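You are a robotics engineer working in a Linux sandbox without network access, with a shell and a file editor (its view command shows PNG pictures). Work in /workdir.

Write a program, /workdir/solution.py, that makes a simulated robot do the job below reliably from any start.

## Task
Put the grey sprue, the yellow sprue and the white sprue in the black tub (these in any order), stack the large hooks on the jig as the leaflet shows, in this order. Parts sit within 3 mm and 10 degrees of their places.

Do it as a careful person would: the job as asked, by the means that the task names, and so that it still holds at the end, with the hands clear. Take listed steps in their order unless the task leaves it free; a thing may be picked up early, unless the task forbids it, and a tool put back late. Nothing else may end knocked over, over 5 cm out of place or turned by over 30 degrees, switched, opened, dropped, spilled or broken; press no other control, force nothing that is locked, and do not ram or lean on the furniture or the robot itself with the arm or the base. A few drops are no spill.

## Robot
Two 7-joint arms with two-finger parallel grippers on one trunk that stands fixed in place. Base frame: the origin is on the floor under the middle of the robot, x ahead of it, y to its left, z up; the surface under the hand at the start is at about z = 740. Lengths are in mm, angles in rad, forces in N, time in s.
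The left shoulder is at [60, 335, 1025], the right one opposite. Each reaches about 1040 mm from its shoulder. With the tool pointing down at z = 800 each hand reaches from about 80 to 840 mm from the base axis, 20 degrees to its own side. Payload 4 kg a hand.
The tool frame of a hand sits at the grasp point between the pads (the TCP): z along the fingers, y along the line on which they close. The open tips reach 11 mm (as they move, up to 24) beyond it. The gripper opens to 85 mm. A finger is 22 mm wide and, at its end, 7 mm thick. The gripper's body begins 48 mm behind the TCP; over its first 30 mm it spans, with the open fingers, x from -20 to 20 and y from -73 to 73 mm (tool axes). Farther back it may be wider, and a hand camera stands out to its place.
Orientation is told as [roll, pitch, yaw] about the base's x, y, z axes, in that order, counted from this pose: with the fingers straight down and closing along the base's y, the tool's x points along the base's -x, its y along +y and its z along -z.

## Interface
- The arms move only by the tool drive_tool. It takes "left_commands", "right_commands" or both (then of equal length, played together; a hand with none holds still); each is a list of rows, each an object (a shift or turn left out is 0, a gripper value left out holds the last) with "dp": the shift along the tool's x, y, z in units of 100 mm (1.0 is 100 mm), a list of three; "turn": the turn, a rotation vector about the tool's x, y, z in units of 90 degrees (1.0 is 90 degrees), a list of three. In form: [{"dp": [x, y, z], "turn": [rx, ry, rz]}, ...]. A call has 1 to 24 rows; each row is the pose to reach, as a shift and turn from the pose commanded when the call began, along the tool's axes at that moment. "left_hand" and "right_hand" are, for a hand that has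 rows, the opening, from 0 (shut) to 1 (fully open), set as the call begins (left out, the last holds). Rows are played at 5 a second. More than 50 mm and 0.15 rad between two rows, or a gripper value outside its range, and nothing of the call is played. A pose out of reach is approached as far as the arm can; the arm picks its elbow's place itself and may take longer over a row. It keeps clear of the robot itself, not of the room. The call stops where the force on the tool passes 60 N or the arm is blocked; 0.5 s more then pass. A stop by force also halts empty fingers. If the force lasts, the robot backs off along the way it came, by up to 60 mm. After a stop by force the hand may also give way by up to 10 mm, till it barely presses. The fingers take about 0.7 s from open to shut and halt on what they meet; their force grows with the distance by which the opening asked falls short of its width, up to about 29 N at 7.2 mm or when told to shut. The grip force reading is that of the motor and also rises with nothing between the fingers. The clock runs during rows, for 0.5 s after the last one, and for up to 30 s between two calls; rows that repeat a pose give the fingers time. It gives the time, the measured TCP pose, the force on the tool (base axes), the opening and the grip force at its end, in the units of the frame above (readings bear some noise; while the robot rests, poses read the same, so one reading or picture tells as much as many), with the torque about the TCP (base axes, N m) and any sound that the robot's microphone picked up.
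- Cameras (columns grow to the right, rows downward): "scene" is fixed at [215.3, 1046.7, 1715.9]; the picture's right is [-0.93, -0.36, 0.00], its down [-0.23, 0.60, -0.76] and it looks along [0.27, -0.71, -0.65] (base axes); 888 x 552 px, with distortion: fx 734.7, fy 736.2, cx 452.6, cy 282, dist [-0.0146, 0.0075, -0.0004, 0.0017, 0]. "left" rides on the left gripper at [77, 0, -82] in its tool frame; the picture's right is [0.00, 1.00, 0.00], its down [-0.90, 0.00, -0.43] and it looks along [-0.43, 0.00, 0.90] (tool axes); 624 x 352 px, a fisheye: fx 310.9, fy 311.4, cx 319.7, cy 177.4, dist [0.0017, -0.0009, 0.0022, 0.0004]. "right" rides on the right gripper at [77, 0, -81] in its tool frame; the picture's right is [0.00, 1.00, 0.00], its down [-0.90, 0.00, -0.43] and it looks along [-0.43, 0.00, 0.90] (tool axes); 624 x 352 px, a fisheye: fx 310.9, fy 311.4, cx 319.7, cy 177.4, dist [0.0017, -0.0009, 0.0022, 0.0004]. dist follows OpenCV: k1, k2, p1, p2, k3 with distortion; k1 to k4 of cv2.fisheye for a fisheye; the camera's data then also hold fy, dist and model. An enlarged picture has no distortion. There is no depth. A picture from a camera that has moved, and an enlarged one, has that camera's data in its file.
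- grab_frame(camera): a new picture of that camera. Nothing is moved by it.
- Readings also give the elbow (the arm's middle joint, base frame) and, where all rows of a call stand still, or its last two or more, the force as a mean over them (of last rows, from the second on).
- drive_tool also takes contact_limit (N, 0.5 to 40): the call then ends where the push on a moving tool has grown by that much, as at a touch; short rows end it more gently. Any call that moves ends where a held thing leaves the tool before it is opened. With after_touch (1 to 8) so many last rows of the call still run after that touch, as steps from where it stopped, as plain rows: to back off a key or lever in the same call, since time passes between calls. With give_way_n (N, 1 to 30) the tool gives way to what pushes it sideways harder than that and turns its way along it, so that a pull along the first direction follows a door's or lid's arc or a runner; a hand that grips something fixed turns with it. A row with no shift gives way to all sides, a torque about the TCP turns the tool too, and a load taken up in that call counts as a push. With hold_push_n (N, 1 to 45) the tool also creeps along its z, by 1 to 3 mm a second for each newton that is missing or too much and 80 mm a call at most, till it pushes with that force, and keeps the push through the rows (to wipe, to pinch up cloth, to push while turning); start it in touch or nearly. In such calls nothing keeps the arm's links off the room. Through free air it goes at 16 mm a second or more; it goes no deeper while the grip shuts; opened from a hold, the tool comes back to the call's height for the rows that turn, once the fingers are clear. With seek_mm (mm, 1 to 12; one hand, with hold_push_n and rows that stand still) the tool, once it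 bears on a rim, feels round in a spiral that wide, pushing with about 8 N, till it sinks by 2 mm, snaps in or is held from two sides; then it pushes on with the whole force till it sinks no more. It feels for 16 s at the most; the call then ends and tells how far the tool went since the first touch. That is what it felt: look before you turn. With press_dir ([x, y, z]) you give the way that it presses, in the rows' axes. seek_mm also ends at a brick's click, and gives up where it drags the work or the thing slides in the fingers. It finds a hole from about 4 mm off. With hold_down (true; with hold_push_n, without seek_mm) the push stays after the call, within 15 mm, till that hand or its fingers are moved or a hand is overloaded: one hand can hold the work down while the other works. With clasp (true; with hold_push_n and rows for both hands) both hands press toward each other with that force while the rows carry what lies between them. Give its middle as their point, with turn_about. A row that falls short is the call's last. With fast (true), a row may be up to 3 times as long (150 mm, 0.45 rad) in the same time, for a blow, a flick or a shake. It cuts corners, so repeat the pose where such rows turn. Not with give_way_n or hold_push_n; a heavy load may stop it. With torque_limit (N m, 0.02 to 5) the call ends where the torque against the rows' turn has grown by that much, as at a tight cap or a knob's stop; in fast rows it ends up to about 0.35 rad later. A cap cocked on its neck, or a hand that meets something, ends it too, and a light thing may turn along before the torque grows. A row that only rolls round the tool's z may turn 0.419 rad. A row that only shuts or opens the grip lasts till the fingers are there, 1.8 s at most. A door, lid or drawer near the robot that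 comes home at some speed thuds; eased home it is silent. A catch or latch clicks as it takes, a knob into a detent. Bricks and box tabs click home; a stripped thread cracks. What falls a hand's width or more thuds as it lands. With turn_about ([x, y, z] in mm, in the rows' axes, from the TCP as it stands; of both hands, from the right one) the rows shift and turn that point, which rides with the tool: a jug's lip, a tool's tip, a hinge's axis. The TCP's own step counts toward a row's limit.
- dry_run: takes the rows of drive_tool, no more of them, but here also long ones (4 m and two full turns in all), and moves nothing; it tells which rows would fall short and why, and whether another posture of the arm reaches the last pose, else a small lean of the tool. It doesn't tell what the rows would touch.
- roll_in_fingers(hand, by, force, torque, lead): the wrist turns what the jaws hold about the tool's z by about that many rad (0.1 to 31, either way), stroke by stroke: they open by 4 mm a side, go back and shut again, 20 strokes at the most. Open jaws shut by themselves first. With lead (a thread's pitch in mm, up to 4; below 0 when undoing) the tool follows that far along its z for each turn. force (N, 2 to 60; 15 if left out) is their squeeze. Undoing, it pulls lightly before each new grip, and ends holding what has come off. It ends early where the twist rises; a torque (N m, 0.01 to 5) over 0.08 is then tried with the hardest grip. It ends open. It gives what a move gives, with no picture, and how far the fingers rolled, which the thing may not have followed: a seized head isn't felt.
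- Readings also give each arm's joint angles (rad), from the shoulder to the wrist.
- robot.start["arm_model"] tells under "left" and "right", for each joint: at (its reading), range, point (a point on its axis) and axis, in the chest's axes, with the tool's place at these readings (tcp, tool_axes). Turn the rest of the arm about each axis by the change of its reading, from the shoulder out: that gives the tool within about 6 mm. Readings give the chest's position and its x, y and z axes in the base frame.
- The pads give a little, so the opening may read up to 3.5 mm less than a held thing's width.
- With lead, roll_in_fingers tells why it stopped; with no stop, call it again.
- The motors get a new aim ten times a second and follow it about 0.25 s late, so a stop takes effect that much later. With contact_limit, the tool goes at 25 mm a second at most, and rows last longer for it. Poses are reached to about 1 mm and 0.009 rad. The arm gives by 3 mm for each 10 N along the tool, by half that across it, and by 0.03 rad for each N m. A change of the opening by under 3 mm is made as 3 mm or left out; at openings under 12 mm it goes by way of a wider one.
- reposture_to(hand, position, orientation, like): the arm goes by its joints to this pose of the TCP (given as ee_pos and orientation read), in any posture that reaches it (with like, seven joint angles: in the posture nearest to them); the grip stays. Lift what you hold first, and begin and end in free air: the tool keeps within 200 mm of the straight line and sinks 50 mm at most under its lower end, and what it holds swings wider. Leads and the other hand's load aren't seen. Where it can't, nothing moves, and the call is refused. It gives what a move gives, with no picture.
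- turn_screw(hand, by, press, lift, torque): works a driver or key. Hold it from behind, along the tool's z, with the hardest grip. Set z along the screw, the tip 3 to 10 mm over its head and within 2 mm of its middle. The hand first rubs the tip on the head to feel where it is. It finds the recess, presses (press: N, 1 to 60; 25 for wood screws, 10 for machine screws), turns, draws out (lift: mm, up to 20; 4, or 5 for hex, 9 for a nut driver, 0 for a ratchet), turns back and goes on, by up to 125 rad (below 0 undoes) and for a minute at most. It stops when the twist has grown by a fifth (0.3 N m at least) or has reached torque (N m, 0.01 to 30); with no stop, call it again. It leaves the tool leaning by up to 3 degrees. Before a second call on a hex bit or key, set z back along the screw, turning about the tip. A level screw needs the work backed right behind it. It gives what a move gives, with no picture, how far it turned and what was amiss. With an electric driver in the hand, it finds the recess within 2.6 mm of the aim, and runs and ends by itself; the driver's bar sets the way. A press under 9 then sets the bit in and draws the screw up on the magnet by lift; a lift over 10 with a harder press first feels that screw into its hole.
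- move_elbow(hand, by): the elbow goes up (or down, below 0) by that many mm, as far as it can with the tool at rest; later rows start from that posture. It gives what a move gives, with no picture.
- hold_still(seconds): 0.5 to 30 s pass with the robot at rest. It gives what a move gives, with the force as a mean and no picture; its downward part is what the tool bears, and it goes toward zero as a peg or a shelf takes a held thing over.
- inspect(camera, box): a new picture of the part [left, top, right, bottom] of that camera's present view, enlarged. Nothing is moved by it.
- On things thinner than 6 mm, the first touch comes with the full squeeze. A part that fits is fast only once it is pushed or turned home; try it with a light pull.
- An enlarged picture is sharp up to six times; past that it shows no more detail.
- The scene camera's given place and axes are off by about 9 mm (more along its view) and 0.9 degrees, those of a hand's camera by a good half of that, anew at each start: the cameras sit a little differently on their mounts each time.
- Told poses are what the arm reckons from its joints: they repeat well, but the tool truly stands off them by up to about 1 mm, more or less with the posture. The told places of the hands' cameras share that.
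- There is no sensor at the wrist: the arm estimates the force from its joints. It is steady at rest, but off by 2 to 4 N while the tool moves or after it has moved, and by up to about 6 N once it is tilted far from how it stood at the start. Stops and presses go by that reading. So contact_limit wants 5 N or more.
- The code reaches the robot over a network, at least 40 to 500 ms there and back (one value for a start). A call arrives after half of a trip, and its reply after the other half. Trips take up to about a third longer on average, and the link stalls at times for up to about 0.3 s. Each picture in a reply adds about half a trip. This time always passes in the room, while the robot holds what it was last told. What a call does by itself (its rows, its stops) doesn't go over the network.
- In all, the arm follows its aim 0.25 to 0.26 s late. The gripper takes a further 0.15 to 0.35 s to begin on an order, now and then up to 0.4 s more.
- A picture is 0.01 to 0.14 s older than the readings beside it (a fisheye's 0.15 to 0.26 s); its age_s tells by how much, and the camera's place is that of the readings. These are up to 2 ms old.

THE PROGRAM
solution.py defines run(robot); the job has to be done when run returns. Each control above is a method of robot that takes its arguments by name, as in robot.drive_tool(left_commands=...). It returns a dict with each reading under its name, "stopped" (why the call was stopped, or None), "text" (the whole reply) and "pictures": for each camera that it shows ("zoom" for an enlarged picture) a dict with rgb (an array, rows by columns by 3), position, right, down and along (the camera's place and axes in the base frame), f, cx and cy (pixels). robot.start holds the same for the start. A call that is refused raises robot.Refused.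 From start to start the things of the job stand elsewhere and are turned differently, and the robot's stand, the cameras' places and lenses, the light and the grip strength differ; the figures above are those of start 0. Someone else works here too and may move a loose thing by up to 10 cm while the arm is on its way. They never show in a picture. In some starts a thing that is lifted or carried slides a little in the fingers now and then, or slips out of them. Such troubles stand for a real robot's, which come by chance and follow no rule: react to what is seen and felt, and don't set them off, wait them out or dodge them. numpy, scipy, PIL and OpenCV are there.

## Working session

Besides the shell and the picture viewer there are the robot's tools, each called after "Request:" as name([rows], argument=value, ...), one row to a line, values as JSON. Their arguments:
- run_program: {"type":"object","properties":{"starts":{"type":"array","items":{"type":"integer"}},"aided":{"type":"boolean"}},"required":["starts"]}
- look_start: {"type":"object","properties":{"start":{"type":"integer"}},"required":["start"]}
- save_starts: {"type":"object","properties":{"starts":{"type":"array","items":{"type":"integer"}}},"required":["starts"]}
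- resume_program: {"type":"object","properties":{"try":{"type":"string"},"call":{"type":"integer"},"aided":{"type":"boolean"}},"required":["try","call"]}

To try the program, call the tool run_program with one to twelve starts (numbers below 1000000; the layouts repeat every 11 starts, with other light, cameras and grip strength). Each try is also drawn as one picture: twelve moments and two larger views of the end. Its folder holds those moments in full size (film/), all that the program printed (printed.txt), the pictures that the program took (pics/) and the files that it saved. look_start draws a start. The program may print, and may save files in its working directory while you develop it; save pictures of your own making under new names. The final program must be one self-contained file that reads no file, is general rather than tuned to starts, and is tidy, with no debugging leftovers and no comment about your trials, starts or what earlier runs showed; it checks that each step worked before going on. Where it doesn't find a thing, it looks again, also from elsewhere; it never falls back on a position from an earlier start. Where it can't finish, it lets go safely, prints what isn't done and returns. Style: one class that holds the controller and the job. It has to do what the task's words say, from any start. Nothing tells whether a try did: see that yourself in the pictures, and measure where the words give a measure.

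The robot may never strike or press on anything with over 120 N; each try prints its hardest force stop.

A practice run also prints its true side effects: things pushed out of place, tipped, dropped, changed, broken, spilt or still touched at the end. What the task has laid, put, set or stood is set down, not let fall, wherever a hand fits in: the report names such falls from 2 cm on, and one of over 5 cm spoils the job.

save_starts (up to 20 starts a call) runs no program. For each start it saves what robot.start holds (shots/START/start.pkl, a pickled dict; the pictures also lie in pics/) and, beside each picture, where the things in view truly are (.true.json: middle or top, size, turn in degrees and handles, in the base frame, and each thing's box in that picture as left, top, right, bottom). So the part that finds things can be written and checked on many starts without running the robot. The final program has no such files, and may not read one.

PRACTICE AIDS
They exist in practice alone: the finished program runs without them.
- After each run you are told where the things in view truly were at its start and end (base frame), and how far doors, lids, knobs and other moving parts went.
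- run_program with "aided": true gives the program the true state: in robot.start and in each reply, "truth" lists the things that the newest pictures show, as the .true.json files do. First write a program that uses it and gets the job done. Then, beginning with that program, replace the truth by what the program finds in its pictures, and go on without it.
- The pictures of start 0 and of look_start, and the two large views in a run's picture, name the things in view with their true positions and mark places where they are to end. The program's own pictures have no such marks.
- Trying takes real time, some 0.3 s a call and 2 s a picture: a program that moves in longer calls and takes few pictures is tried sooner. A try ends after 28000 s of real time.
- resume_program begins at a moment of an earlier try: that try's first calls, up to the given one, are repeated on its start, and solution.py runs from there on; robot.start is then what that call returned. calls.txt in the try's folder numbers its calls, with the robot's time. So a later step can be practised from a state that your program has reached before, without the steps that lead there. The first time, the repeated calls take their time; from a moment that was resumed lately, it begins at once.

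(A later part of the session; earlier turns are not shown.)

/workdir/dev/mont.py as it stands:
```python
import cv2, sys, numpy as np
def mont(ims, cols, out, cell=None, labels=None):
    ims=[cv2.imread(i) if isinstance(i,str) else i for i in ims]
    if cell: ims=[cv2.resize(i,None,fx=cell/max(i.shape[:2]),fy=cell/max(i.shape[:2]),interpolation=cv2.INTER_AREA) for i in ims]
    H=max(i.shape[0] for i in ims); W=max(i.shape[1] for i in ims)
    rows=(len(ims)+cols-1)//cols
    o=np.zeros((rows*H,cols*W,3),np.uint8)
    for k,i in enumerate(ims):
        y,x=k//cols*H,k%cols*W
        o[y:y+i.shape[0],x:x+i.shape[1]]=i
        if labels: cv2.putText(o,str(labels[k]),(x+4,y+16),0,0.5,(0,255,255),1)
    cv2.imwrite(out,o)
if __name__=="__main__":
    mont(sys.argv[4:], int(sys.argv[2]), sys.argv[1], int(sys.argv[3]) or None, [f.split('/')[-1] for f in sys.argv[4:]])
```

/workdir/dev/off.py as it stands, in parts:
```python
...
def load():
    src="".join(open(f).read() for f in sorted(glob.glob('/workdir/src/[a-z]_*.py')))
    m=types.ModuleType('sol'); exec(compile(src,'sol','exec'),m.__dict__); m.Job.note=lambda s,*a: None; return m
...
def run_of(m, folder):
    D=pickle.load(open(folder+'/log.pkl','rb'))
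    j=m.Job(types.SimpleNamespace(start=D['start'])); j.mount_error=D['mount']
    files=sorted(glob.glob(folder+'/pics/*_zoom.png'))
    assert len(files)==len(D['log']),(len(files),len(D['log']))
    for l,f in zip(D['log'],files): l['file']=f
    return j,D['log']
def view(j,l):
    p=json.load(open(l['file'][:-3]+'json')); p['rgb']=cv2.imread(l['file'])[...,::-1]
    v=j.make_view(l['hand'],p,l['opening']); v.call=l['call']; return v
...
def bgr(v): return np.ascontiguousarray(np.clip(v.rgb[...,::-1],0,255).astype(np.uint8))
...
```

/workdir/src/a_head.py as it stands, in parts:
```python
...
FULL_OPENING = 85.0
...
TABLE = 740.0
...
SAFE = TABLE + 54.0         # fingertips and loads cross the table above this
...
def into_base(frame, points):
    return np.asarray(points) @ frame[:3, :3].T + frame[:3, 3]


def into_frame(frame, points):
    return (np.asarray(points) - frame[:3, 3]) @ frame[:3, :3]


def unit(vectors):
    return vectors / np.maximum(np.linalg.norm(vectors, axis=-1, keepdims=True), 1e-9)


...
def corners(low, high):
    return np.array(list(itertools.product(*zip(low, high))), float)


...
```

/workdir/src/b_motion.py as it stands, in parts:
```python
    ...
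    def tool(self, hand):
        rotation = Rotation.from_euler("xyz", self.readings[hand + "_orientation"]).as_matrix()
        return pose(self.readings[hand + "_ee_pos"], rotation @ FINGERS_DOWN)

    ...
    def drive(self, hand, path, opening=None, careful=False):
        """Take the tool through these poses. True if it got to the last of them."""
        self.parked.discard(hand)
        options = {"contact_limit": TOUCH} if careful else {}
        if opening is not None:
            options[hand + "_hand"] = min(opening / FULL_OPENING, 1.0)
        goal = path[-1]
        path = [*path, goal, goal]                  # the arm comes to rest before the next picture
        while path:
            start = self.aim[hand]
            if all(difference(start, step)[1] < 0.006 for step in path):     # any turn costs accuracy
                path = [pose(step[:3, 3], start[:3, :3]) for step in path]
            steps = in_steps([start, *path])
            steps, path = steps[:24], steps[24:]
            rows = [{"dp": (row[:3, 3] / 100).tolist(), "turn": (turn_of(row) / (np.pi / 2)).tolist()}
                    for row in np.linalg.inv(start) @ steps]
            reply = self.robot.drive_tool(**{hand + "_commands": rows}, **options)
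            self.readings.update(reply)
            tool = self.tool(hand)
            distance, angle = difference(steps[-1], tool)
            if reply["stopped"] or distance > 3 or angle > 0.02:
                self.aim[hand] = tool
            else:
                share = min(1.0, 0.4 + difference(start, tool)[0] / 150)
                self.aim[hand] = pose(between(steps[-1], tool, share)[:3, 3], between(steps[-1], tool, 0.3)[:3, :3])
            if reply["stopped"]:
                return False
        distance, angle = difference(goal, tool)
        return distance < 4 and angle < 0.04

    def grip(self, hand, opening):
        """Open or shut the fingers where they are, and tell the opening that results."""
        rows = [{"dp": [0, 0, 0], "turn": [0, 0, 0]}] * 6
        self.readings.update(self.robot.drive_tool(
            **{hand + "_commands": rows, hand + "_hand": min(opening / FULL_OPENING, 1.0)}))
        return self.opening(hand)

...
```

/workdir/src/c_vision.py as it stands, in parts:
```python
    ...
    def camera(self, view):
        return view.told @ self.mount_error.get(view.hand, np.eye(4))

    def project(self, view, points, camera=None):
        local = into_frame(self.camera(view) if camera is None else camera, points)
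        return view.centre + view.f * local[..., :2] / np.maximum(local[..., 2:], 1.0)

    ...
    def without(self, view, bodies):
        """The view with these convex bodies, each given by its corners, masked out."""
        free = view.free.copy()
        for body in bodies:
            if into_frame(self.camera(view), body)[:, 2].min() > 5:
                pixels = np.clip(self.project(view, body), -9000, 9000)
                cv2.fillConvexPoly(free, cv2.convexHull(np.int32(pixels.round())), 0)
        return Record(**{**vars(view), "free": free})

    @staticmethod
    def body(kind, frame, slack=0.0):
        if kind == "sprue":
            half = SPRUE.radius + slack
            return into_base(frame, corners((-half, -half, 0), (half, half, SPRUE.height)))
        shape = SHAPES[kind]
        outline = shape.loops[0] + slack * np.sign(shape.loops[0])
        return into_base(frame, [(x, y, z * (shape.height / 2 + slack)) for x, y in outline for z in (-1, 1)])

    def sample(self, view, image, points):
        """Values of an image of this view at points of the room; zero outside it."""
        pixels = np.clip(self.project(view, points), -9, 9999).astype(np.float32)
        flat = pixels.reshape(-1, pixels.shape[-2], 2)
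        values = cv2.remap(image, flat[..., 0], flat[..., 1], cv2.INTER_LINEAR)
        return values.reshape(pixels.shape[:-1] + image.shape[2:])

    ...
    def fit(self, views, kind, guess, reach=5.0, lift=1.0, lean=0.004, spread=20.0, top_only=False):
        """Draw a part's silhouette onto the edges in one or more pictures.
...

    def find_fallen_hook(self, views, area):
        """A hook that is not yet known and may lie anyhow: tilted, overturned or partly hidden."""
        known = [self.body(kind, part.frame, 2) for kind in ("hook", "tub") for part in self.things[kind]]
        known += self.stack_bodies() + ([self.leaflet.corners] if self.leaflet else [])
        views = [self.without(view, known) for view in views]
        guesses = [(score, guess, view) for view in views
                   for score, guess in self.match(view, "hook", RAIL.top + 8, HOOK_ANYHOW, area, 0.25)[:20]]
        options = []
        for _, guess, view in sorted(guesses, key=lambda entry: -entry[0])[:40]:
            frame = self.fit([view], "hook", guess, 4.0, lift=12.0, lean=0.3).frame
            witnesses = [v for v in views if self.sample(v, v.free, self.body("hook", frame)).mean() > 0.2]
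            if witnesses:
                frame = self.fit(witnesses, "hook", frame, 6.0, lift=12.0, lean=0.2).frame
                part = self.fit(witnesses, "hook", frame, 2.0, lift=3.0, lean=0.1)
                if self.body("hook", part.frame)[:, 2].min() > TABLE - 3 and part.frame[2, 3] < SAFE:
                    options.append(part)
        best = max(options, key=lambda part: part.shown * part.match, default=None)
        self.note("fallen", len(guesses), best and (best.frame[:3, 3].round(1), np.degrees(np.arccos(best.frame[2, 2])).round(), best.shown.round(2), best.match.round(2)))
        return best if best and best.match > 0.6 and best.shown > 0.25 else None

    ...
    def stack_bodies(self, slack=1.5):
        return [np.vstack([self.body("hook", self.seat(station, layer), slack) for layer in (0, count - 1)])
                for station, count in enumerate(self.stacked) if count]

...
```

```bash
cd /workdir && cat src/f_job.py; cat dev/build.sh dev/dbg.py dev/x2.py dev/off.py dev/t7.py
```

```text
    # ------------------------------------------------------------------ picking up and setting down

    def holding(self, hand):
        return self.opening(hand) > 1.5

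    def lower(self, hand, tool, opening=None):
        """Come straight down to a pose, feeling for the last part. Tells by how much it stopped short."""
        height = max(self.aim[hand][2, 3] - tool[2, 3], 0.0)
        if self.drive(hand, [shifted(tool, z=height), shifted(tool, z=min(height, 30.0))], opening):
            self.drive(hand, [tool], careful=True)
        return self.tool(hand)[2, 3] - tool[2, 3]

    def rise(self, hand):
        return self.drive(hand, [self.above(self.aim[hand])])

    def pick(self, move):
        """Take hold of a part and lift it. True if it is in the hand."""
        hand, grip, hook = move.hand, move.grip, move.part.kind == "hook"
        tool = move.start @ grip.tool
        if difference(self.aim[hand], tool)[1] > 0.2 or apart(self.aim[hand], tool) > 30:
            self.travel(hand, tool, grip.opening)
        swing = (tip_reach(grip.width) - tip_reach(grip.opening)) * -tool[2, 2]
        short = self.lower(hand, shifted(tool, z=-(swing + 3) * grip.shallow), grip.opening)
        if self.readings["stopped"]:        # the tips touch; they swing lower still as they shut
            self.drive(hand, [shifted(self.aim[hand], z=swing - 0.4)])
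        short = self.tool(hand)[2, 3] - tool[2, 3]
        if short < (2.0 if grip.shallow else 3.5):
            width = self.grip(hand, 0)
            self.load = Record(part=move.part, grip=grip, in_hand=np.linalg.inv(self.tool(hand)) @ move.start)
            self.note("picked", hand, "short", round(short, 2), "width", width, "of", grip.width, "err", (self.tool(hand) - tool)[:3, 3].round(2))
            if abs(width - grip.width) < 3 if hook else self.holding(hand):
                self.things[move.part.kind] = [p for p in self.things[move.part.kind] if p is not move.part]
                self.rise(hand)
                return self.holding(hand)
            self.release(hand)
        self.note("PICK FAILED", round(short, 1))
        self.failures.append((hand, tool))
        self.rise(hand)
        return False

    def release(self, hand):
        self.grip(hand, max(self.load.grip.opening, self.opening(hand) + 10))
        self.load = None
        self.rise(hand)

    def carry(self, hand, frame):
        """Bring the load over a place. True if it is still in the hand there."""
        self.travel(hand, frame @ np.linalg.inv(self.load.in_hand))
        return self.holding(hand)

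    def set_down(self, hand, frame):
        """Lower the load until it stands, and let go. True if it stayed in the hand that long."""
        short = self.lower(hand, shifted(frame @ np.linalg.inv(self.load.in_hand), z=0.3))
        self.note("set down short", round(short, 2))
        held = self.holding(hand)
        self.release(hand)
        return held

    def leave(self, hand, frame):
        """Leave the load at a free place, to be taken up again."""
        part = self.load.part
        self.note("LEAVE", part.kind, frame[:3, 3].round(), np.degrees(np.arccos(frame[2, 2])).round())
        if self.carry(hand, frame) and self.set_down(hand, frame) and tilt_of(frame) < 0.1:
            part.frame = frame
            self.things[part.kind].insert(0, part)
        else:
            self.search(hand)

    def set_aside(self, hand):
        """Put down a load that cannot go to its goal as it is held."""
        grip = Record(**{**vars(self.load.grip), "tool": np.linalg.inv(self.load.in_hand)})
        obstacles = self.obstacles()
        for height in (0, 4, 12):
            for rests in self.resting_poses(self.load.part):
                rest, _ = self.easiest(hand, grip, [shifted(r, z=height) for r in rests], obstacles)
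                if rest is not None:
                    return self.leave(hand, rest)
        self.leave(hand, self.load.part.frame)

    def search(self, hand):
        """Look for a part that is not where it should be, round the place where the hand is."""
        self.note("SEARCH")
        if self.load:
            self.release(hand)
        here = self.tool(hand)
        views = self.look_round(hand, here[:3, 3])
        if not self.jig_known:
            if apart(here, self.things["tub"][0].frame) < 160:
                self.inspect_tub(hand)
        elif apart(here, self.things["jig"][0].frame) < 160:
            self.inspect_jig(hand)
        self.gather_fallen(views, here[:2, 3] + np.array([[-160], [160]]))

    # ------------------------------------------------------------------ sprues

    def move_sprue(self):
        """Take one sprue to the tub, or nearer to it."""
        sprue = min(self.things["sprue"], key=lambda part: apart(part.frame, self.things["tub"][0].frame))
        move = self.plan_sprue(sprue)
        hand = move.hand if move.cost < np.inf else self.nearer_hand(sprue)
        middle = into_base(sprue.frame, (0, 0, SPRUE.height / 2))
        around = self.body("sprue", sprue.frame, 15)
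        views = self.from_two_sides(hand, middle, 170, (120, 220), (0, -15, -30), around)
        for _ in range(2):
            seen = self.measure_sprue(views, sprue.frame) if len(views) > 1 else None
            if seen is None:
                return self.search(hand)
            sprue.frame, sprue.upright = seen.frame, seen.upright
            move = self.plan_sprue(sprue)
            if move.cost == np.inf:
                raise RuntimeError("a sprue cannot be gripped where it lies")
            hand = move.hand
            self.note("sprue", seen.frame[:3, 3].round(1), seen.upright, move.hand, move.final, round(move.cost, 1))
            if len(views) == 2:
                self.travel(hand, move.start @ move.grip.tool, move.grip.opening + 20)
                views.append(self.look(hand, around))
        if not self.pick(move):
            self.search(hand)
        elif move.final:
            self.put_in_tub(hand)
        else:
            self.leave(hand, move.goal)

    def nearer_hand(self, part):
        return min(SIDE, key=lambda hand: np.linalg.norm(self.arms[hand].shoulder - part.frame[:3, 3]))

    def put_in_tub(self, hand):
        for _ in range(3):
            goal, _ = self.easiest(hand, self.load.grip, self.tub_places(), self.obstacles())
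            if goal is None:
                break
            if not self.carry(hand, goal):
                return self.search(hand)
            tub = self.things["tub"][0]
            seen = self.fit([self.look(hand, self.body("tub", tub.frame, 15))], "tub", tub.frame, 8.0, spread=5.0)
            self.note("tub", seen.shown.round(2), seen.match.round(2), (seen.frame - tub.frame)[:3, 3].round(1))
            if seen.match > 0.6 and apart(seen.frame, tub.frame) < 6:
                self.set_down(hand, goal)
                return self.inspect_tub(hand)
            self.note("TUB LOST")
            self.look_round(hand, tub.frame[:3, 3])
        self.set_aside(hand)

    # ------------------------------------------------------------------ hooks

    def choose_hook(self):
        """The next move: hooks that lie loose on the jig are cleared first, else the easiest is taken."""
        blocking = [hook for hook in self.things["hook"] if self.on_jig(hook)]
        hooks = blocking or self.things["hook"]
        for relay in (False, True):
            move = min((self.plan_hook(hook, relay) for hook in hooks), key=lambda move: move.cost)
            if move.cost < (np.inf if relay else RELAY_COST + 1):
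                return move
        raise RuntimeError("a hook cannot be gripped where it lies")

    def move_hook(self):
        """Take one hook to the jig, or nearer to it."""
        move = self.choose_hook()
        hand, hook = move.hand, move.part
        self.travel(hand, move.start @ move.grip.tool, FULL_OPENING)
        view = self.without(self.look(hand, self.body("hook", hook.frame, 15)), self.stack_bodies())
        seen = self.fit([view], "hook", hook.frame, 4.0, lift=1.0, lean=0.03)
        self.note("hook", seen.frame[:3, 3].round(1), "moved", (seen.frame - hook.frame)[:3, 3].round(1), "tilt", np.degrees(np.arccos(seen.frame[2, 2])).round(1), seen.shown.round(2), seen.match.round(2))
        if seen.match < 0.7 or seen.shown < 0.25:
            self.failures.append((hand, move.start @ move.grip.tool))
            return self.search(hand)
        hook.frame = seen.frame
        if tilt_of(seen.frame) < 0.04:
            hook.frame = level(*seen.frame[:3, 3], yaw_of(seen.frame))
            hook.frame[:3, 1:3] *= np.sign(seen.frame[2, 2])
        move = self.plan_hook(hook, relay=not move.final)
        if move.cost == np.inf:
            return
        self.note("plan", move.hand, move.final, move.grip.width, move.grip.lean, move.grip.shallow, round(move.cost, 1))
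        if not self.pick(move):
            self.search(move.hand)
        elif move.final:
            self.put_on_jig(move.hand)
        else:
            self.leave(move.hand, move.goal)

    def sight_load(self, hand, view):
        """Measure how the hook sits in the fingers, in which it may have slid or swung."""
        tool = self.tool(hand)
        expected = tool @ self.load.in_hand
        best = self.fit([view], "hook", expected, 3.0, 1.0, 0.05)
        if best.match < 0.75:
            least = best.shown + 0.1
            for x, z, swing in itertools.product((0, -6, 6), (0, 4), (0, -0.3, 0.3, -0.6, 0.6)):
                rotation = turned(swing * tool[:3, 1]) @ expected[:3, :3]
                guess = pose(expected[:3, 3] + tool[:3, :3] @ (x, 0, z), rotation)
                seen = self.fit([view], "hook", guess, 4.0, 4.0, 0.2)
                if seen.shown > max(least, best.shown) and seen.match > 0.75:
                    best = seen
        self.note("held" if difference(best.frame, expected)[0] < 2.5 and best.match > 0.7 else "SLID", best.shown.round(2), best.match.round(2), ((best.frame - expected)[:3, 3] @ tool[:3, :3]).round(1), np.degrees(turn_of(best.frame @ np.linalg.inv(expected)) @ tool[:3, :3]).round(1), self.opening(hand))
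        if best.match > 0.6:
            self.load.in_hand = np.linalg.inv(tool) @ best.frame
        return best.match > 0.6

    def sight_jig(self, hand, view):
        """Measure the jig past the held hook. True if it stands about where it stood."""
        jig = self.things["jig"][0]
        view = self.without(view, [self.body("hook", self.tool(hand) @ self.load.in_hand, 1)])
        guess = level(*jig.frame[:2, 3], TABLE + PLATE[2] / 2, yaw_of(jig.frame))
        plate = self.fit([view], "jig", guess, 4.0, 0.7, spread=1.0)
        self.note("plate", plate.shown.round(2), plate.match.round(2), into_frame(jig.frame, plate.frame[:3, 3]).round(2), plate.frame[:3, 3].round(2), np.degrees(yaw_of(plate.frame)).round(2))
        if plate.match < 0.7 or plate.shown < 0.2 or apart(plate.frame, jig.frame) > 4:
            return False
        jig.frame = plate.frame
        return True

    def thread(self, hand):
        """Lower the held hook over blade and pin. True if it gets down to the stack."""
        station, seat = self.next_seat()
        tool = seat @ np.linalg.inv(self.load.in_hand)
        entry = shifted(tool, z=BLADE.height + 2.5 - self.stacked[station] * HOOK_THICKNESS)
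        over = shifted(entry, z=self.aim[hand][2, 3] - entry[2, 3])
        lowest = into_base(tool, self.load.grip.points)[:, 2].min()
        tool = shifted(tool, z=max(0.0, seat[2, 3] - HOOK_THICKNESS / 2 - lowest) + 1.0)
        if not self.drive(hand, [over, entry], careful=True):
            return False
        self.note("entry off", ((self.tool(hand) - entry)[:3, 3] @ seat[:3, :3]).round(2))
        if abs((self.tool(hand) - entry)[:3, 3] @ seat[:3, 1]) > 0.4:
            self.drive(hand, [entry], careful=True)
        if self.holding(hand):
            self.drive(hand, [tool], careful=True)
        self.note("threaded; off", ((self.tool(hand) - tool)[:3, 3] @ seat[:3, :3]).round(2), self.readings[hand + "_ft_force"])
        return self.tool(hand)[2, 3] - tool[2, 3] < 4.0

    def put_on_jig(self, hand):
        for _ in range(4):
            if self.strain(hand, self.above(self.next_seat()[1] @ np.linalg.inv(self.load.in_hand))) == np.inf:
                break
            if not self.carry(hand, self.next_seat()[1]):
                return self.search(hand)
            jig = self.things["jig"][0]
            held = self.body("hook", self.tool(hand) @ self.load.in_hand, 8)
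            view = self.look(hand, np.vstack([self.body("jig", jig.frame, 5), held]))
            if not self.sight_load(hand, view):
                break
            if not self.sight_jig(hand, view):
                self.note("JIG LOST")
                self.inspect_jig(hand)
            elif self.thread(hand):
                self.release(hand)
                return self.inspect_jig(hand)
            if not self.holding(hand):
                return self.search(hand)
        self.set_aside(hand)

    # ------------------------------------------------------------------ the job

    def clear_sprues(self):
        surveys = self.surveys
        for _ in range(20):
            if self.things["sprue"]:
                self.move_sprue()
            elif self.in_tub >= SPRUE.count or self.surveys > surveys + 2:
                break
            else:
                self.note("SURVEY")
                self.survey()

    def stack_hooks(self):
        self.inspect_jig(self.nearer_hand(self.things["jig"][0]))
        surveys = self.surveys
        for _ in range(45):
            if min(self.stacked) >= STACK or self.surveys > surveys + 4:
                break
            if self.things["hook"]:
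                self.move_hook()
            else:
                self.note("SURVEY")
                views = self.survey()
                self.inspect_jig(self.nearer_hand(self.things["jig"][0]))
                self.gather_fallen(views)

    def work(self):
        self.survey()
        self.clear_sprues()
        self.stack_hooks()
        for hand in SIDE:
            self.park(hand)
        self.note("END", self.in_tub, self.stacked)
#!/bin/bash
cd /workdir
cat src/[a-z]_*.py dev/dbg.py dev/$1.py > solution.py && python3 -c "import ast;ast.parse(open('solution.py').read())" && echo built


# ---- development harness
import pickle, time, traceback, copy
np.set_printoptions(suppress=True, linewidth=200)
LOUD = []
class Spy:
    def __init__(s, robot):
        s.robot, s.start, s.Refused, s.n = robot, robot.start, robot.Refused, 0
        s.truth = robot.start.get("truth", []); s.time = 0
    def __getattr__(s, name):
        def call(**k):
            s.n += 1
            r = getattr(s.robot, name)(**k)
            s.truth = r.get("truth", s.truth); s.time = r.get("time_s", s.time)
            if r.get("stopped"): Dev.notes.append(f"[{s.n}] STOPPED " + r["stopped"][:150]); LOUD.append(f"[{s.n}] STOP " + r["stopped"][28:75])
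            for line in r.get("text", "").splitlines():
                if "sound" in line.lower() or "heard" in line.lower() or "short" in line.lower(): Dev.notes.append(f"[{s.n}] text: " + line[:300]); LOUD.append(f"[{s.n}] " + line[:60])
            return r
        return call
class Dev(Job):
    log = []
    notes = []
    def note(self, *a):
        self.notes.append(f"[{self.robot.n} t{self.robot.time:.0f}] " + " ".join(map(str, a)))
        if str(a[0]).isupper(): LOUD.append(self.notes[-1])
    def make_view(self, hand, picture, opening):
        v = Job.make_view(self, hand, picture, opening)
        import sys
        v.call = self.robot.n
        self.log.append(dict(call=self.robot.n, hand=hand, opening=opening, tag=next(n for n in (sys._getframe(k).f_code.co_name for k in range(2, 7)) if n[0] != "<" and n not in ("make_view", "look")), truth=self.robot.truth,
                             tool=self.tool(hand), mount=self.mount_error.get(hand), stacked=list(self.stacked), things=copy.deepcopy(self.things), in_tub=self.in_tub,
                             in_hand=self.load and self.load.in_hand.copy(), leaflet=self.leaflet))
        return v
    def dump(self):
        open('notes.txt', 'w').write('\n'.join(self.notes) + '\n'); print('; '.join(LOUD)[:900])
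        pickle.dump(dict(log=self.log, mount=self.mount_error, start={k: v for k, v in self.robot.start.items() if k != "text"}), open("log.pkl", "wb"))
def run(robot):
    job = Dev(Spy(robot))
    try:
        t = time.process_time()
        main(job)
        print("cpu", round(time.process_time() - t), "calls", job.robot.n, "time", job.robot.time)
    except Exception:
        print(traceback.format_exc())
    finally:
        job.dump()

def main(job):
    job.work()
import pickle, sys, types, time, json, numpy as np, cv2, glob
sys.path.insert(0,'/workdir/dev')
from mont import mont
np.set_printoptions(suppress=True, linewidth=200)
def load():
    src="".join(open(f).read() for f in sorted(glob.glob('/workdir/src/[a-z]_*.py')))
    m=types.ModuleType('sol'); exec(compile(src,'sol','exec'),m.__dict__); m.Job.note=lambda s,*a: None; return m
def job(m, s):
    r=types.SimpleNamespace(start=pickle.load(open(f'/workdir/shots/{s%11}/start.pkl','rb')))
    return m.Job(r)
def truth(s):
    L,T=pickle.load(open(f'/workdir/runs/007_start{s%11+11}/log.pkl','rb')); o=[]
    for t in T:
        if t not in o: o.append(t)
    return o
def run_of(m, folder):
    D=pickle.load(open(folder+'/log.pkl','rb'))
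    j=m.Job(types.SimpleNamespace(start=D['start'])); j.mount_error=D['mount']
    files=sorted(glob.glob(folder+'/pics/*_zoom.png'))
    assert len(files)==len(D['log']),(len(files),len(D['log']))
    for l,f in zip(D['log'],files): l['file']=f
    return j,D['log']
def view(j,l):
    p=json.load(open(l['file'][:-3]+'json')); p['rgb']=cv2.imread(l['file'])[...,::-1]
    v=j.make_view(l['hand'],p,l['opening']); v.call=l['call']; return v
def survey_runs(): return ['/workdir/runs/008_start0']+[f'/workdir/runs/009_start{s}' for s in range(1,11)]
def bgr(v): return np.ascontiguousarray(np.clip(v.rgb[...,::-1],0,255).astype(np.uint8))
def crop(j,v,p,half=45,size=200):
    c=j.project(v,np.array(p,float)); d=np.linalg.norm(j.camera(v)[:3,3]-p); h=max(8,int(half*v.f/d))
    im=cv2.getRectSubPix(bgr(v),(2*h,2*h),(float(c[0]),float(c[1]))); return cv2.resize(im,(size,size),interpolation=cv2.INTER_CUBIC)
from off import *
# usage: t7.py cell folder:call,call ...
m=load(); ims=[];labs=[]
for a in sys.argv[3:]:
    f,c=a.split(':'); j,L=run_of(m,'/workdir/runs/'+f)
    for n in map(int,c.split(',')):
        l=min(L,key=lambda l:abs(l['call']-n)); ims.append(l['file']); labs.append(f"{f[4:]} {l['call']} {l['tag']}")
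mont(ims,int(sys.argv[1]),'/tmp/a.png',int(sys.argv[2]),labs)
```

```bash
cd /workdir && ls runs; ls runs/013_start3; cat runs/013_start3/notes.txt; cat runs/013_start3/printed.txt | tail -30
```

```text
002_start4
003_start4
004_start4
005_start4
006_start4
007_start11
007_start12
007_start13
007_start14
007_start15
007_start16
007_start17
007_start18
007_start19
007_start20
007_start21
008_start0
009_start1
009_start10
009_start2
009_start3
009_start4
009_start5
009_start6
009_start7
009_start8
009_start9
010_start0
011_start0
011_start3
011_start8
012_start0
013_start3
calls.txt
film
film.png
log.pkl
notes.txt
pics
printed.txt
solution.py
[10 t19] stock {'jig': 1, 'tub': 0, 'board': 2, 'hook': 10, 'sprue': 0}
[20 t40] calibrated right [ 6.03 -3.23 13.7  -0.17 -0.14 -0.58] 5 15 0.46 [754.  753.8 753.8 753.8] 0.42
[32 t64] calibrated left [ 4.04 -2.9   1.69 -0.59 -0.3   0.4 ] 5 11 0.46 [753.7 753.7 753.6] 0.93
[41 t82] stock {'jig': 1, 'tub': 1, 'board': 2, 'hook': 10, 'sprue': 3}
[45 t101] stalk score 2.52 973
[45 t101] sprue [441.4  -5.2 740. ] True right True 0.4
[47 t107] stalk score 2.53 580
[47 t107] sprue [441.4  -5.2 740. ] True right True 0.4
[50 t114] picked right short -0.86 width 5.2 of 5.0 err [ 0.2  -0.36 -0.66]
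[53 t118] tub 0.61 0.92 [-0.6 -1.1  2.1]
[55 t122] set down short -0.3
[59 t127] stock {'jig': 1, 'tub': 1, 'board': 2, 'hook': 10, 'sprue': 2}
[59 t127] tub lengths [20. 78. 25.]
[59 t127] in tub 1
[64 t139] stalk score 2.67 1455
[64 t139] sprue [835.3 211.5 740. ] True left True 4.6
[66 t142] stalk score 2.68 1081
[66 t142] sprue [835.3 211.5 740. ] True left True 4.6
[69 t148] picked left short -0.1 width 4.8 of 5.0 err [ 0.07 -0.34  0.1 ]
[72 t153] tub 0.7 1.0 [-0.7  0.2 -0.4]
[74 t157] set down short -0.4
[78 t163] stock {'jig': 1, 'tub': 1, 'board': 2, 'hook': 10, 'sprue': 1}
[78 t163] tub lengths [15. 75. 80.]
[78 t163] in tub 2
[83 t177] stalk score 2.26 1000
[83 t177] sprue [497.4 210.1 740. ] True right True 0.4
[85 t179] stalk score 2.24 780
[85 t179] sprue [497.4 210.1 740. ] True right True 0.4
[88 t186] picked right short -0.56 width 5.2 of 5.0 err [-0.43  0.13 -0.36]
[91 t191] tub 0.71 1.0 [0.1 1.1 1.8]
[93 t194] set down short 0.5
[97 t201] stock {'jig': 1, 'tub': 1, 'board': 2, 'hook': 10, 'sprue': 0}
[97 t201] tub lengths [38. 33. 32. 39. 79. 31.]
[97 t201] in tub 3
[103 t218] stack 0 [0.13 0.09 0.1  0.   0.   0.04]
[103 t218] stack 1 [0.13 0.05 0.   0.   0.   0.  ]
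[103 t218] stock {'jig': 1, 'tub': 1, 'board': 2, 'hook': 10, 'sprue': 0}
[106 t226] hook [713.  263.5 753.6] moved [-0.6 -0.   0.1] tilt 0.5 0.95 0.95
[106 t226] plan left True 53.3 -6 False 0.4
[109 t232] picked left short -0.19 width 53.2 of 53.3 err [-0.02 -0.22  0.21]
[112 t238] held 0.77 0.93 [ 0.3 -0.2  0. ] [ 0.9 -0.   0.1] 53.2
[112 t238] plate 0.46 1.0 [ 0.   -0.15 -1.58] [746.33  67.2  747.39] 23.3
[113 t240] entry off [ 0.18 -0.47  0.18]
[115 t243] threaded; off [-0.01  0.6   0.21] [-0.2, 2.3, -0.1]
[122 t259] stack 0 [0.13 0.46 0.33 0.21 0.15 0.07]
[122 t259] stack 1 [0.13 0.03 0.   0.   0.   0.  ]
[122 t259] stock {'jig': 1, 'tub': 1, 'board': 2, 'hook': 9, 'sprue': 0}
[124 t263] hook [604.7 414.6 753.6] moved [ 0.9 -0.4 -0.1] tilt 0.5 0.96 0.96
[124 t263] plan left True 53.3 -24 False 1.6
[127 t269] picked left short 0.52 width 53.2 of 53.3 err [ 0.01 -0.31  0.82]
[129] STOPPED stopped in row 10 (left hand): the held thing left the tool; the commanded pose is now the measured one
[130 t274] SLID 0.05 0.2 [0.6 1.4 0.3] [  7.4  -0.  -16.4] 9.6
[130 t274] LEAVE hook [ 647. -283.  754.] 0.0
[131 t278] SEARCH
[137 t288] stock {'jig': 1, 'tub': 1, 'board': 2, 'hook': 8, 'sprue': 0}
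[137 t288] fallen 40 (array([ 747.3, -132.4,  760. ]), np.float64(130.0), np.float64(0.0), np.float64(0.0))
[139 t301] hook [685.4 350.6 753.9] moved [-0.9 -1.   1. ] tilt 0.5 0.96 0.96
[139 t301] plan left True 53.3 -24 False 1.6
[142 t307] picked left short 0.57 width 53.2 of 53.3 err [-0.23 -0.46  0.37]
[145 t311] held 0.81 0.96 [ 0.2 -0.8  0.1] [ 0.4  1.  -0.1] 53.2
[145 t311] plate 0.39 1.0 [-0.3   0.86 -1.49] [745.83  67.68 746.69] 23.32
[146 t314] entry off [ 0.34  0.95 -0.04]
[148 t317] threaded; off [0.53 0.11 0.28] [-1.0, 2.4, 2.6]
[155 t333] stack 0 [0.13 0.44 0.34 0.23 0.17 0.07]
[155 t333] stack 1 [0.13 0.44 0.36 0.15 0.13 0.1 ]
[155 t333] stock {'jig': 1, 'tub': 1, 'board': 2, 'hook': 7, 'sprue': 0}
[155 t333] fallen 40 (array([856.2,  84.2, 756.4]), np.float64(133.0), np.float64(0.83), np.float64(1.0))
Traceback (most recent call last):
  File "solution.py", line 1456, in run
    main(job)
    ~~~~^^^^^
  File "solution.py", line 1464, in main
    job.work()
    ~~~~~~~~^^
  File "solution.py", line 1411, in work
    self.stack_hooks()
    ~~~~~~~~~~~~~~~~^^
  File "solution.py", line 1401, in stack_hooks
    self.move_hook()
    ~~~~~~~~~~~~~~^^
  File "solution.py", line 1288, in move_hook
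    move = self.choose_hook()
  File "solution.py", line 1284, in choose_hook
    raise RuntimeError("a hook cannot be gripped where it lies")
RuntimeError: a hook cannot be gripped where it lies

[129] STOP ): the held thing left the tool; the commanded ; [130 t274] SLID 0.05 0.2 [0.6 1.4 0.3] [  7.4  -0.  -16.4] 9.6; [130 t274] LEAVE hook [ 647. -283.  754.] 0.0; [131 t278] SEARCH
```

```bash
cd /workdir && cat > dev/t9.py <<'E'
from off import *
m=load(); j,L=run_of(m,sys.argv[1])
for l in L:
    if l['call']>=int(sys.argv[2]):
        print(l['call'],l['tag'],l['hand'])
l=L[-1]
for t in l['truth']: print(t)
for k,v in l['things'].items():
    for p in v: print(k,p.frame[:3,3].round(1))
E
cd dev && python3 t9.py /workdir/runs/013_start3 125; python3 t7.py 3 520 013_start3:130,135,137,139,153,155
```

```text
130 put_on_jig left
135 from_two_sides left
137 from_two_sides left
139 move_hook left
145 put_on_jig left
152 from_two_sides left
155 from_two_sides left
{'name': 'grey sprue', 'centre': [755.0, -225.0, 755.0], 'size': [45.0, 24.0, 22.0], 'yaw': 12.0, 'tilt': 0, 'foot_top_z': [744.0, 766.0]}
{'name': 'black tub', 'top': [769.0, -216.0, 744.0], 'size': [144.0, 104.0], 'yaw': -87.0}
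{'name': 'yellow sprue', 'centre': [779.0, -243.0, 755.0], 'size': [43.0, 21.0, 22.0], 'yaw': -154.0, 'tilt': 0, 'foot_top_z': [744.0, 766.0]}
{'name': 'white sprue', 'centre': [772.0, -179.0, 755.0], 'size': [44.0, 22.0, 22.0], 'yaw': -94.0, 'tilt': 0, 'foot_top_z': [744.0, 766.0]}
{'name': 'counting jig', 'centre': [746.0, 67.0, 762.0], 'size': [180.0, 85.0, 44.0], 'yaw': 23.0, 'tilt': 0, 'foot_top_z': [740.0, 784.0]}
{'name': 'large hook', 'centre': [695.0, 288.0, 752.0], 'size': [39.0, 55.0, 3.0], 'yaw': -70.0, 'tilt': 14, 'foot_top_z': [743.0, 762.0]}
{'name': 'large hook', 'centre': [607.0, 328.0, 753.0], 'size': [39.0, 55.0, 3.0], 'yaw': -158.0, 'tilt': 0, 'foot_top_z': [752.0, 755.0]}
{'name': 'large hook', 'centre': [611.0, 256.0, 753.0], 'size': [39.0, 55.0, 3.0], 'yaw': 111.0, 'tilt': 0, 'foot_top_z': [752.0, 755.0]}
{'name': 'large hook', 'centre': [707.0, 51.0, 755.0], 'size': [39.0, 55.0, 3.0], 'yaw': 23.0, 'tilt': 0, 'foot_top_z': [754.0, 757.0]}
{'name': 'large hook', 'centre': [789.0, 87.0, 755.0], 'size': [39.0, 55.0, 3.0], 'yaw': 23.0, 'tilt': 0, 'foot_top_z': [754.0, 757.0]}
{'name': 'large hook', 'centre': [534.0, -149.0, 753.0], 'size': [39.0, 55.0, 3.0], 'yaw': -2.0, 'tilt': 0, 'foot_top_z': [752.0, 755.0]}
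{'name': 'large hook', 'centre': [549.0, -230.0, 753.0], 'size': [39.0, 55.0, 3.0], 'yaw': 6.0, 'tilt': 0, 'foot_top_z': [752.0, 755.0]}
{'name': 'large hook', 'centre': [567.0, -313.0, 753.0], 'size': [39.0, 55.0, 3.0], 'yaw': -11.0, 'tilt': 0, 'foot_top_z': [752.0, 755.0]}
{'name': 'large hook', 'centre': [609.0, -147.0, 753.0], 'size': [39.0, 55.0, 3.0], 'yaw': 170.0, 'tilt': 0, 'foot_top_z': [752.0, 755.0]}
{'name': 'large hook', 'centre': [631.0, -213.0, 753.0], 'size': [39.0, 55.0, 3.0], 'yaw': 19.0, 'tilt': 0, 'foot_top_z': [752.0, 755.0]}
{'name': 'leaflet', 'centre': [965.0, 112.0, 873.0], 'size': [420.0, 193.0, 265.0], 'yaw': -90.0, 'tilt': 0, 'foot_top_z': [740.0, 1005.0]}
jig [745.8  67.7 746.7]
tub [ 768.3 -215.9  758.7]
board [ 587.8 -229.6  741.5]
board [651.9 343.1 741.7]
hook [ 609.1 -146.8  753.6]
hook [ 548.1 -230.   753. ]
hook [ 630.7 -213.1  753.1]
hook [ 567.1 -312.2  753.5]
hook [ 533.9 -148.9  752.6]
hook [611.6 255.9 753.1]
hook [608.3 328.7 752.7]
```

View /tmp/a.png

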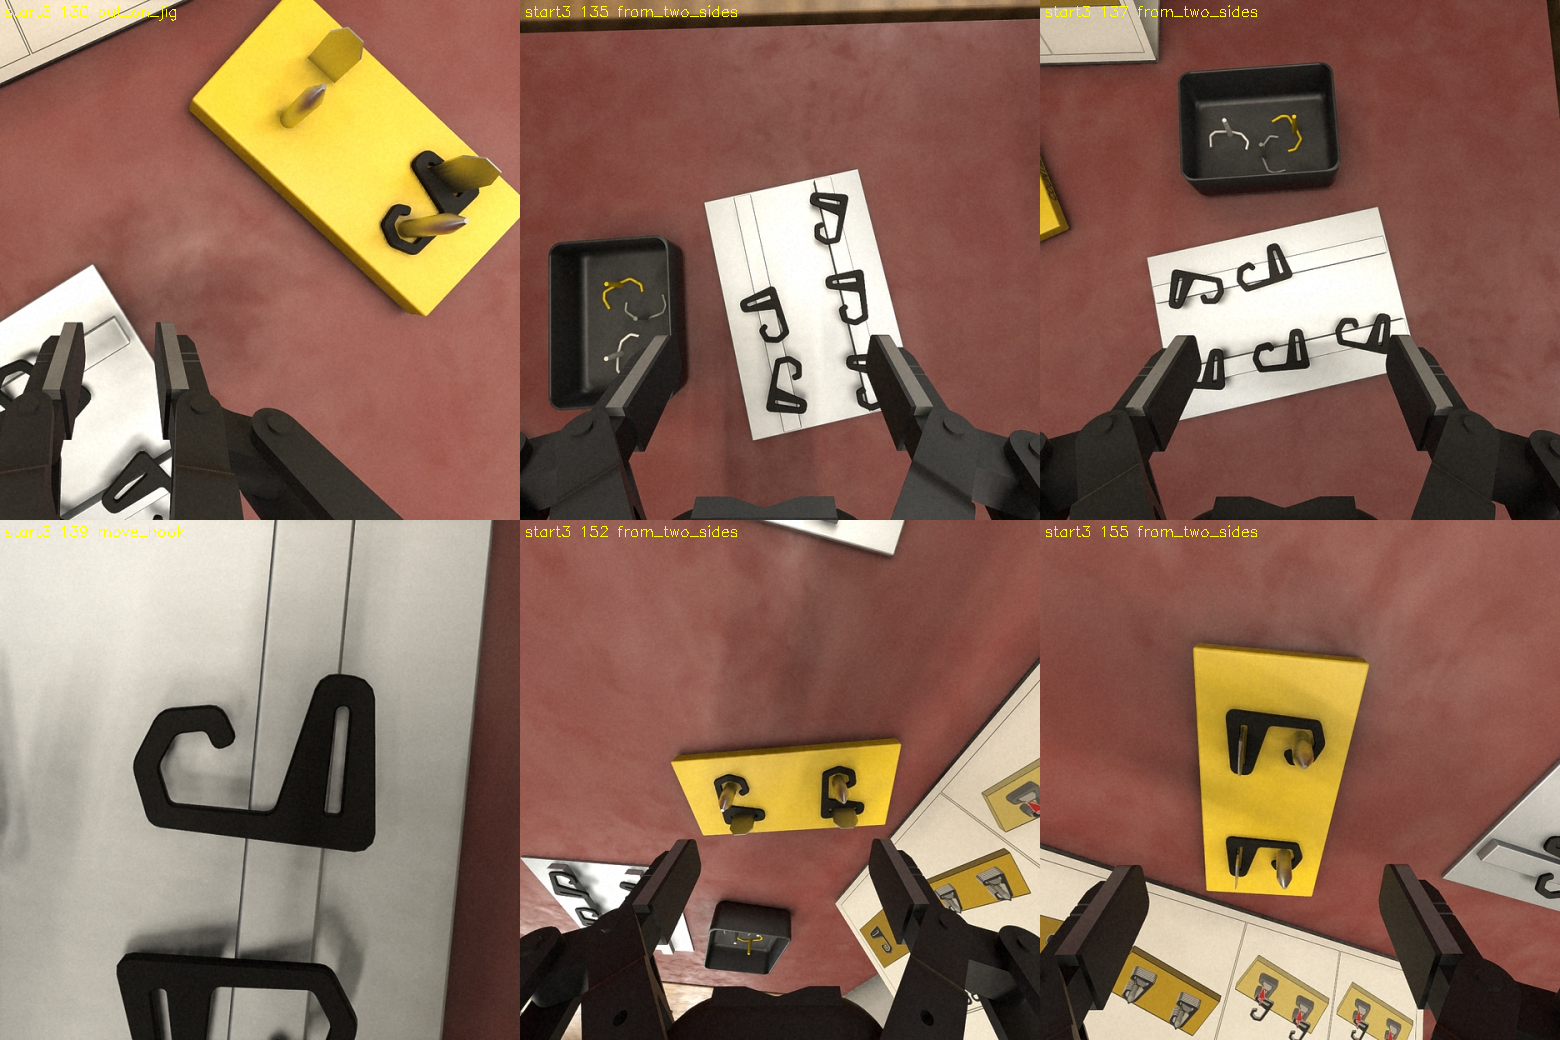

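```bash
cd /workdir/dev && cat > t10.py <<'E'
from off import *
m=load(); j,L=run_of(m,'/workdir/runs/013_start3')
l=L[-1]; j.things=l['things']; j.leaflet=l['leaflet']; j.stacked=[1,1]; j.jig_known=True
vs=[view(j,l) for l in L[-2:]]
j.things['jig'][0]
area=j.things['jig'][0].frame[:2,3]+np.array([[-150],[150]])
t=time.time(); h=j.find_fallen_hook(vs,area); print(time.time()-t, h)
ims=[]
for v in vs:
    known = [j.body(kind, part.frame, 2) for kind in ("hook", "tub") for part in j.things[kind]]+j.stack_bodies()+[j.leaflet.corners]
    w=j.without(v,known); im=bgr(v); im[w.free==0]=im[w.free==0]//2+np.uint8([90,0,0])
    if h:
        p=j.project(v,m.into_base(h.frame,np.pad(m.HOOK_OUTLINE,((0,0),(0,1)))))
        cv2.polylines(im,[np.int32(p)],True,(0,255,0),1)
    ims.append(im); print(im.shape, j.camera(v)[:3,3])
for k,im in enumerate(ims): cv2.imwrite(f'/tmp/i{k}.png',im)
mont(['/tmp/i0.png','/tmp/i1.png'],2,'/tmp/a.png',750,['a','b'])
print(j.leaflet.corners.round())
E
python3 t10.py
```

```text
5.154643297195435 namespace(kind='hook', frame=array([[ -0.66071901,   0.16266263,  -0.73279687, 857.90834378],
       [  0.2369032 ,   0.97153109,   0.00205425,  87.71589648],
       [  0.71226909,  -0.17224464,  -0.68044436, 754.56155859],
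       [  0.        ,   0.        ,   0.        ,   1.        ]]), match=np.float64(1.0), shown=np.float64(0.940677966101695), sharpness=np.float64(1.4186293410295234))
(624, 624, 3) [710.07992805 187.19446453 914.43403302]
(624, 624, 3) [635.65269531  12.17472891 914.93638771]
[[ 868. -110.  740.]
 [ 868.  334.  740.]
 [1024. -110. 1010.]
 [1024.  334. 1010.]
 [1092. -110. 1010.]
 [1092.  334. 1010.]
 [1092. -110.  740.]
 [1092.  334.  740.]]
```

View /tmp/a.png

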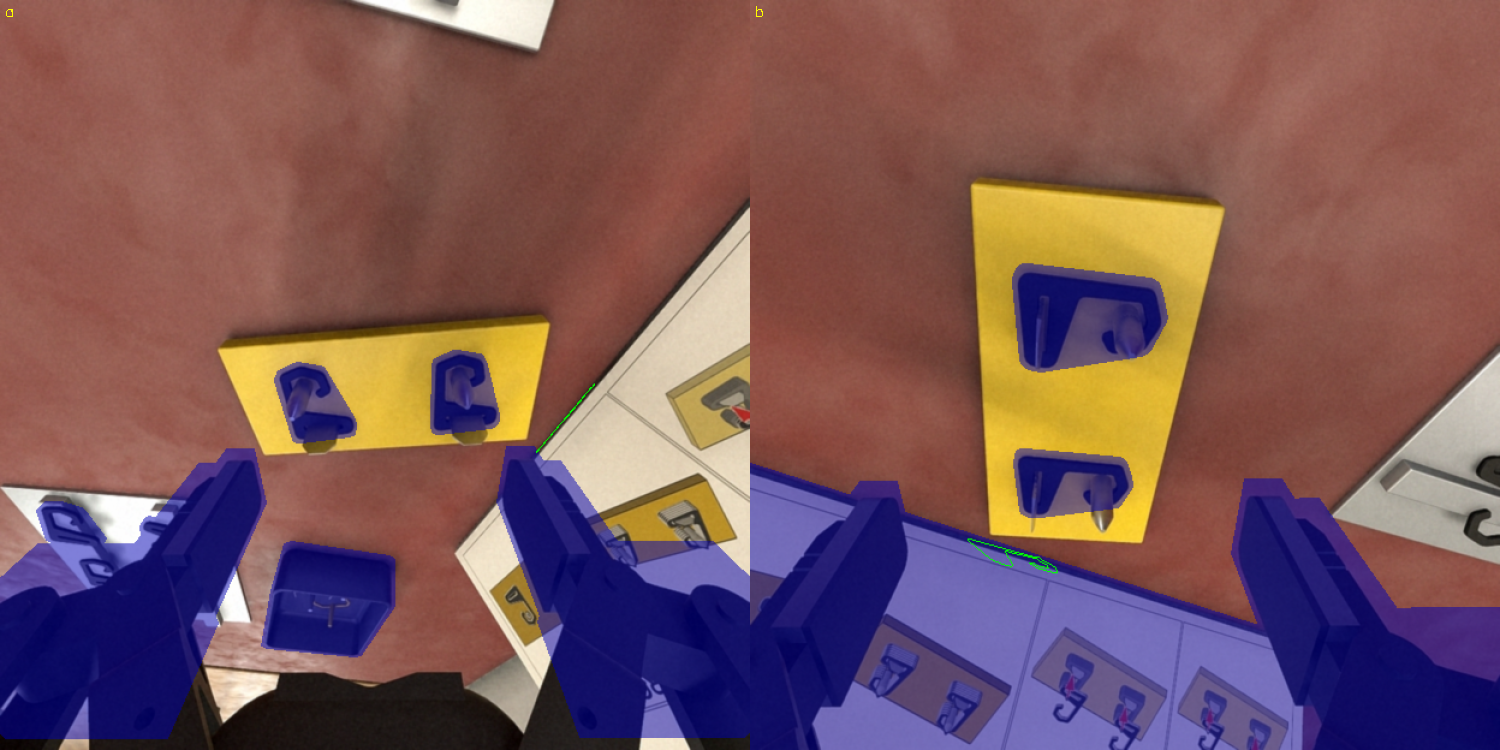

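```bash
cd /workdir && python3 - <<'E'
import re
def sub(f,a,b):
    s=open(f).read(); assert s.count(a)==1,(f,a,s.count(a)); open(f,'w').write(s.replace(a,b))
sub('src/c_vision.py','''        free = view.free.copy()
        for body in bodies:
            if into_frame(self.camera(view), body)[:, 2].min() > 5:
                pixels = np.clip(self.project(view, body), -9000, 9000)
                cv2.fillConvexPoly(free, cv2.convexHull(np.int32(pixels.round())), 0)
''','''        free = view.free.copy()
        for body in bodies:
            depth = into_frame(self.camera(view), body)[:, 2] - 15
            cuts = [body[a] + (body[b] - body[a]) * depth[a] / (depth[a] - depth[b])
                    for a in np.flatnonzero(depth > 0) for b in np.flatnonzero(depth <= 0)]
            if (depth > 0).any():
                pixels = np.clip(self.project(view, [*body[depth > 0], *cuts]), -30000, 30000)
                cv2.fillConvexPoly(free, cv2.convexHull(np.int32(pixels.round())), 0)
''')
sub('src/c_vision.py','''            witnesses = [v for v in views if self.sample(v, v.free, self.body("hook", frame)).mean() > 0.2]
            if witnesses:
                frame = self.fit(witnesses, "hook", frame, 6.0, lift=12.0, lean=0.2).frame
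                part = self.fit(witnesses, "hook", frame, 2.0, lift=3.0, lean=0.1)
                if self.body("hook", part.frame)[:, 2].min() > TABLE - 3 and part.frame[2, 3] < SAFE:
                    options.append(part)
''','''            witnesses = [v for v in views if self.shows_face(v, frame)]
            if witnesses:
                frame = self.fit(witnesses, "hook", frame, 6.0, lift=12.0, lean=0.2).frame
                part = self.fit(witnesses, "hook", frame, 2.0, lift=3.0, lean=0.1)
                resting = TABLE - 3 < self.body("hook", part.frame)[:, 2].min() < SAFE - 15
                if resting and all(self.shows_face(v, part.frame) for v in witnesses):
                    options.append(part)
''')
sub('src/c_vision.py','''    def find_fallen_hook(self''','''    def shows_face(self, view, frame):
        """Whether a hook with this pose would be in view, and not edge-on."""
        slant = unit(into_frame(frame, self.camera(view)[:3, 3]))[2]
        return abs(slant) > 0.3 and self.sample(view, view.free, self.body("hook", frame)).mean() > 0.2

    def find_fallen_hook(self''')
sub('src/b_motion.py','''            if reply["stopped"]:
                return False
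        distance''','''            if reply["stopped"]:
                if self.load and self.load.hand == hand:     # fingers that have lost their load shut
                    self.grip(hand, 0)
                return False
        distance''')
sub('src/b_motion.py','''            **{hand + "_commands": rows, hand + "_hand": min(opening / FULL_OPENING, 1.0)}))
        return''','''            **{hand + "_commands": rows, hand + "_hand": min(opening / FULL_OPENING, 1.0)}))
        return''')
sub('src/f_job.py','''self.load = Record(part=move.part, grip=grip, in_hand=np.linalg.inv(self.tool(hand)) @ move.start)''','''self.load = Record(part=move.part, hand=hand, grip=grip,
                               in_hand=np.linalg.inv(self.tool(hand)) @ move.start)''')
E
grep -n "self.load" src/b_motion.py; cd dev && python3 t10.py | head -3; sed -n '/^1[23][0-9]/p' ../runs/013_start3/calls.txt | cut -c1-220
```

```text
78:                if self.load and self.load.hand == hand:     # fingers that have lost their load shut
94:        if self.load:
95:            lowest = min(lowest, self.body(self.load.part.kind, tool @ self.load.in_hand)[:, 2].min() + 4)
150:        opening = None if self.load else FULL_OPENING
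4.851422309875488 None
(624, 624, 3) [710.07992805 187.19446453 914.43403302]
(624, 624, 3) [635.65269531  12.17472891 914.93638771]
120 255.5 s drive_tool
121 258.8 s drive_tool
122 258.9 s inspect
123 263.2 s drive_tool
124 263.3 s inspect
125 264.8 s drive_tool
126 267.0 s drive_tool
127 269.4 s drive_tool
128 270.9 s drive_tool
129 273.5 s drive_tool
130 273.6 s inspect
131 277.7 s drive_tool
132 280.5 s drive_tool
133 281.7 s drive_tool
134 284.0 s drive_tool
135 284.1 s inspect
136 287.8 s drive_tool
137 287.9 s inspect
138 300.6 s drive_tool
139 300.7 s inspect
```

```bash
cd /workdir && dev/build.sh x2
```

```text
built
```

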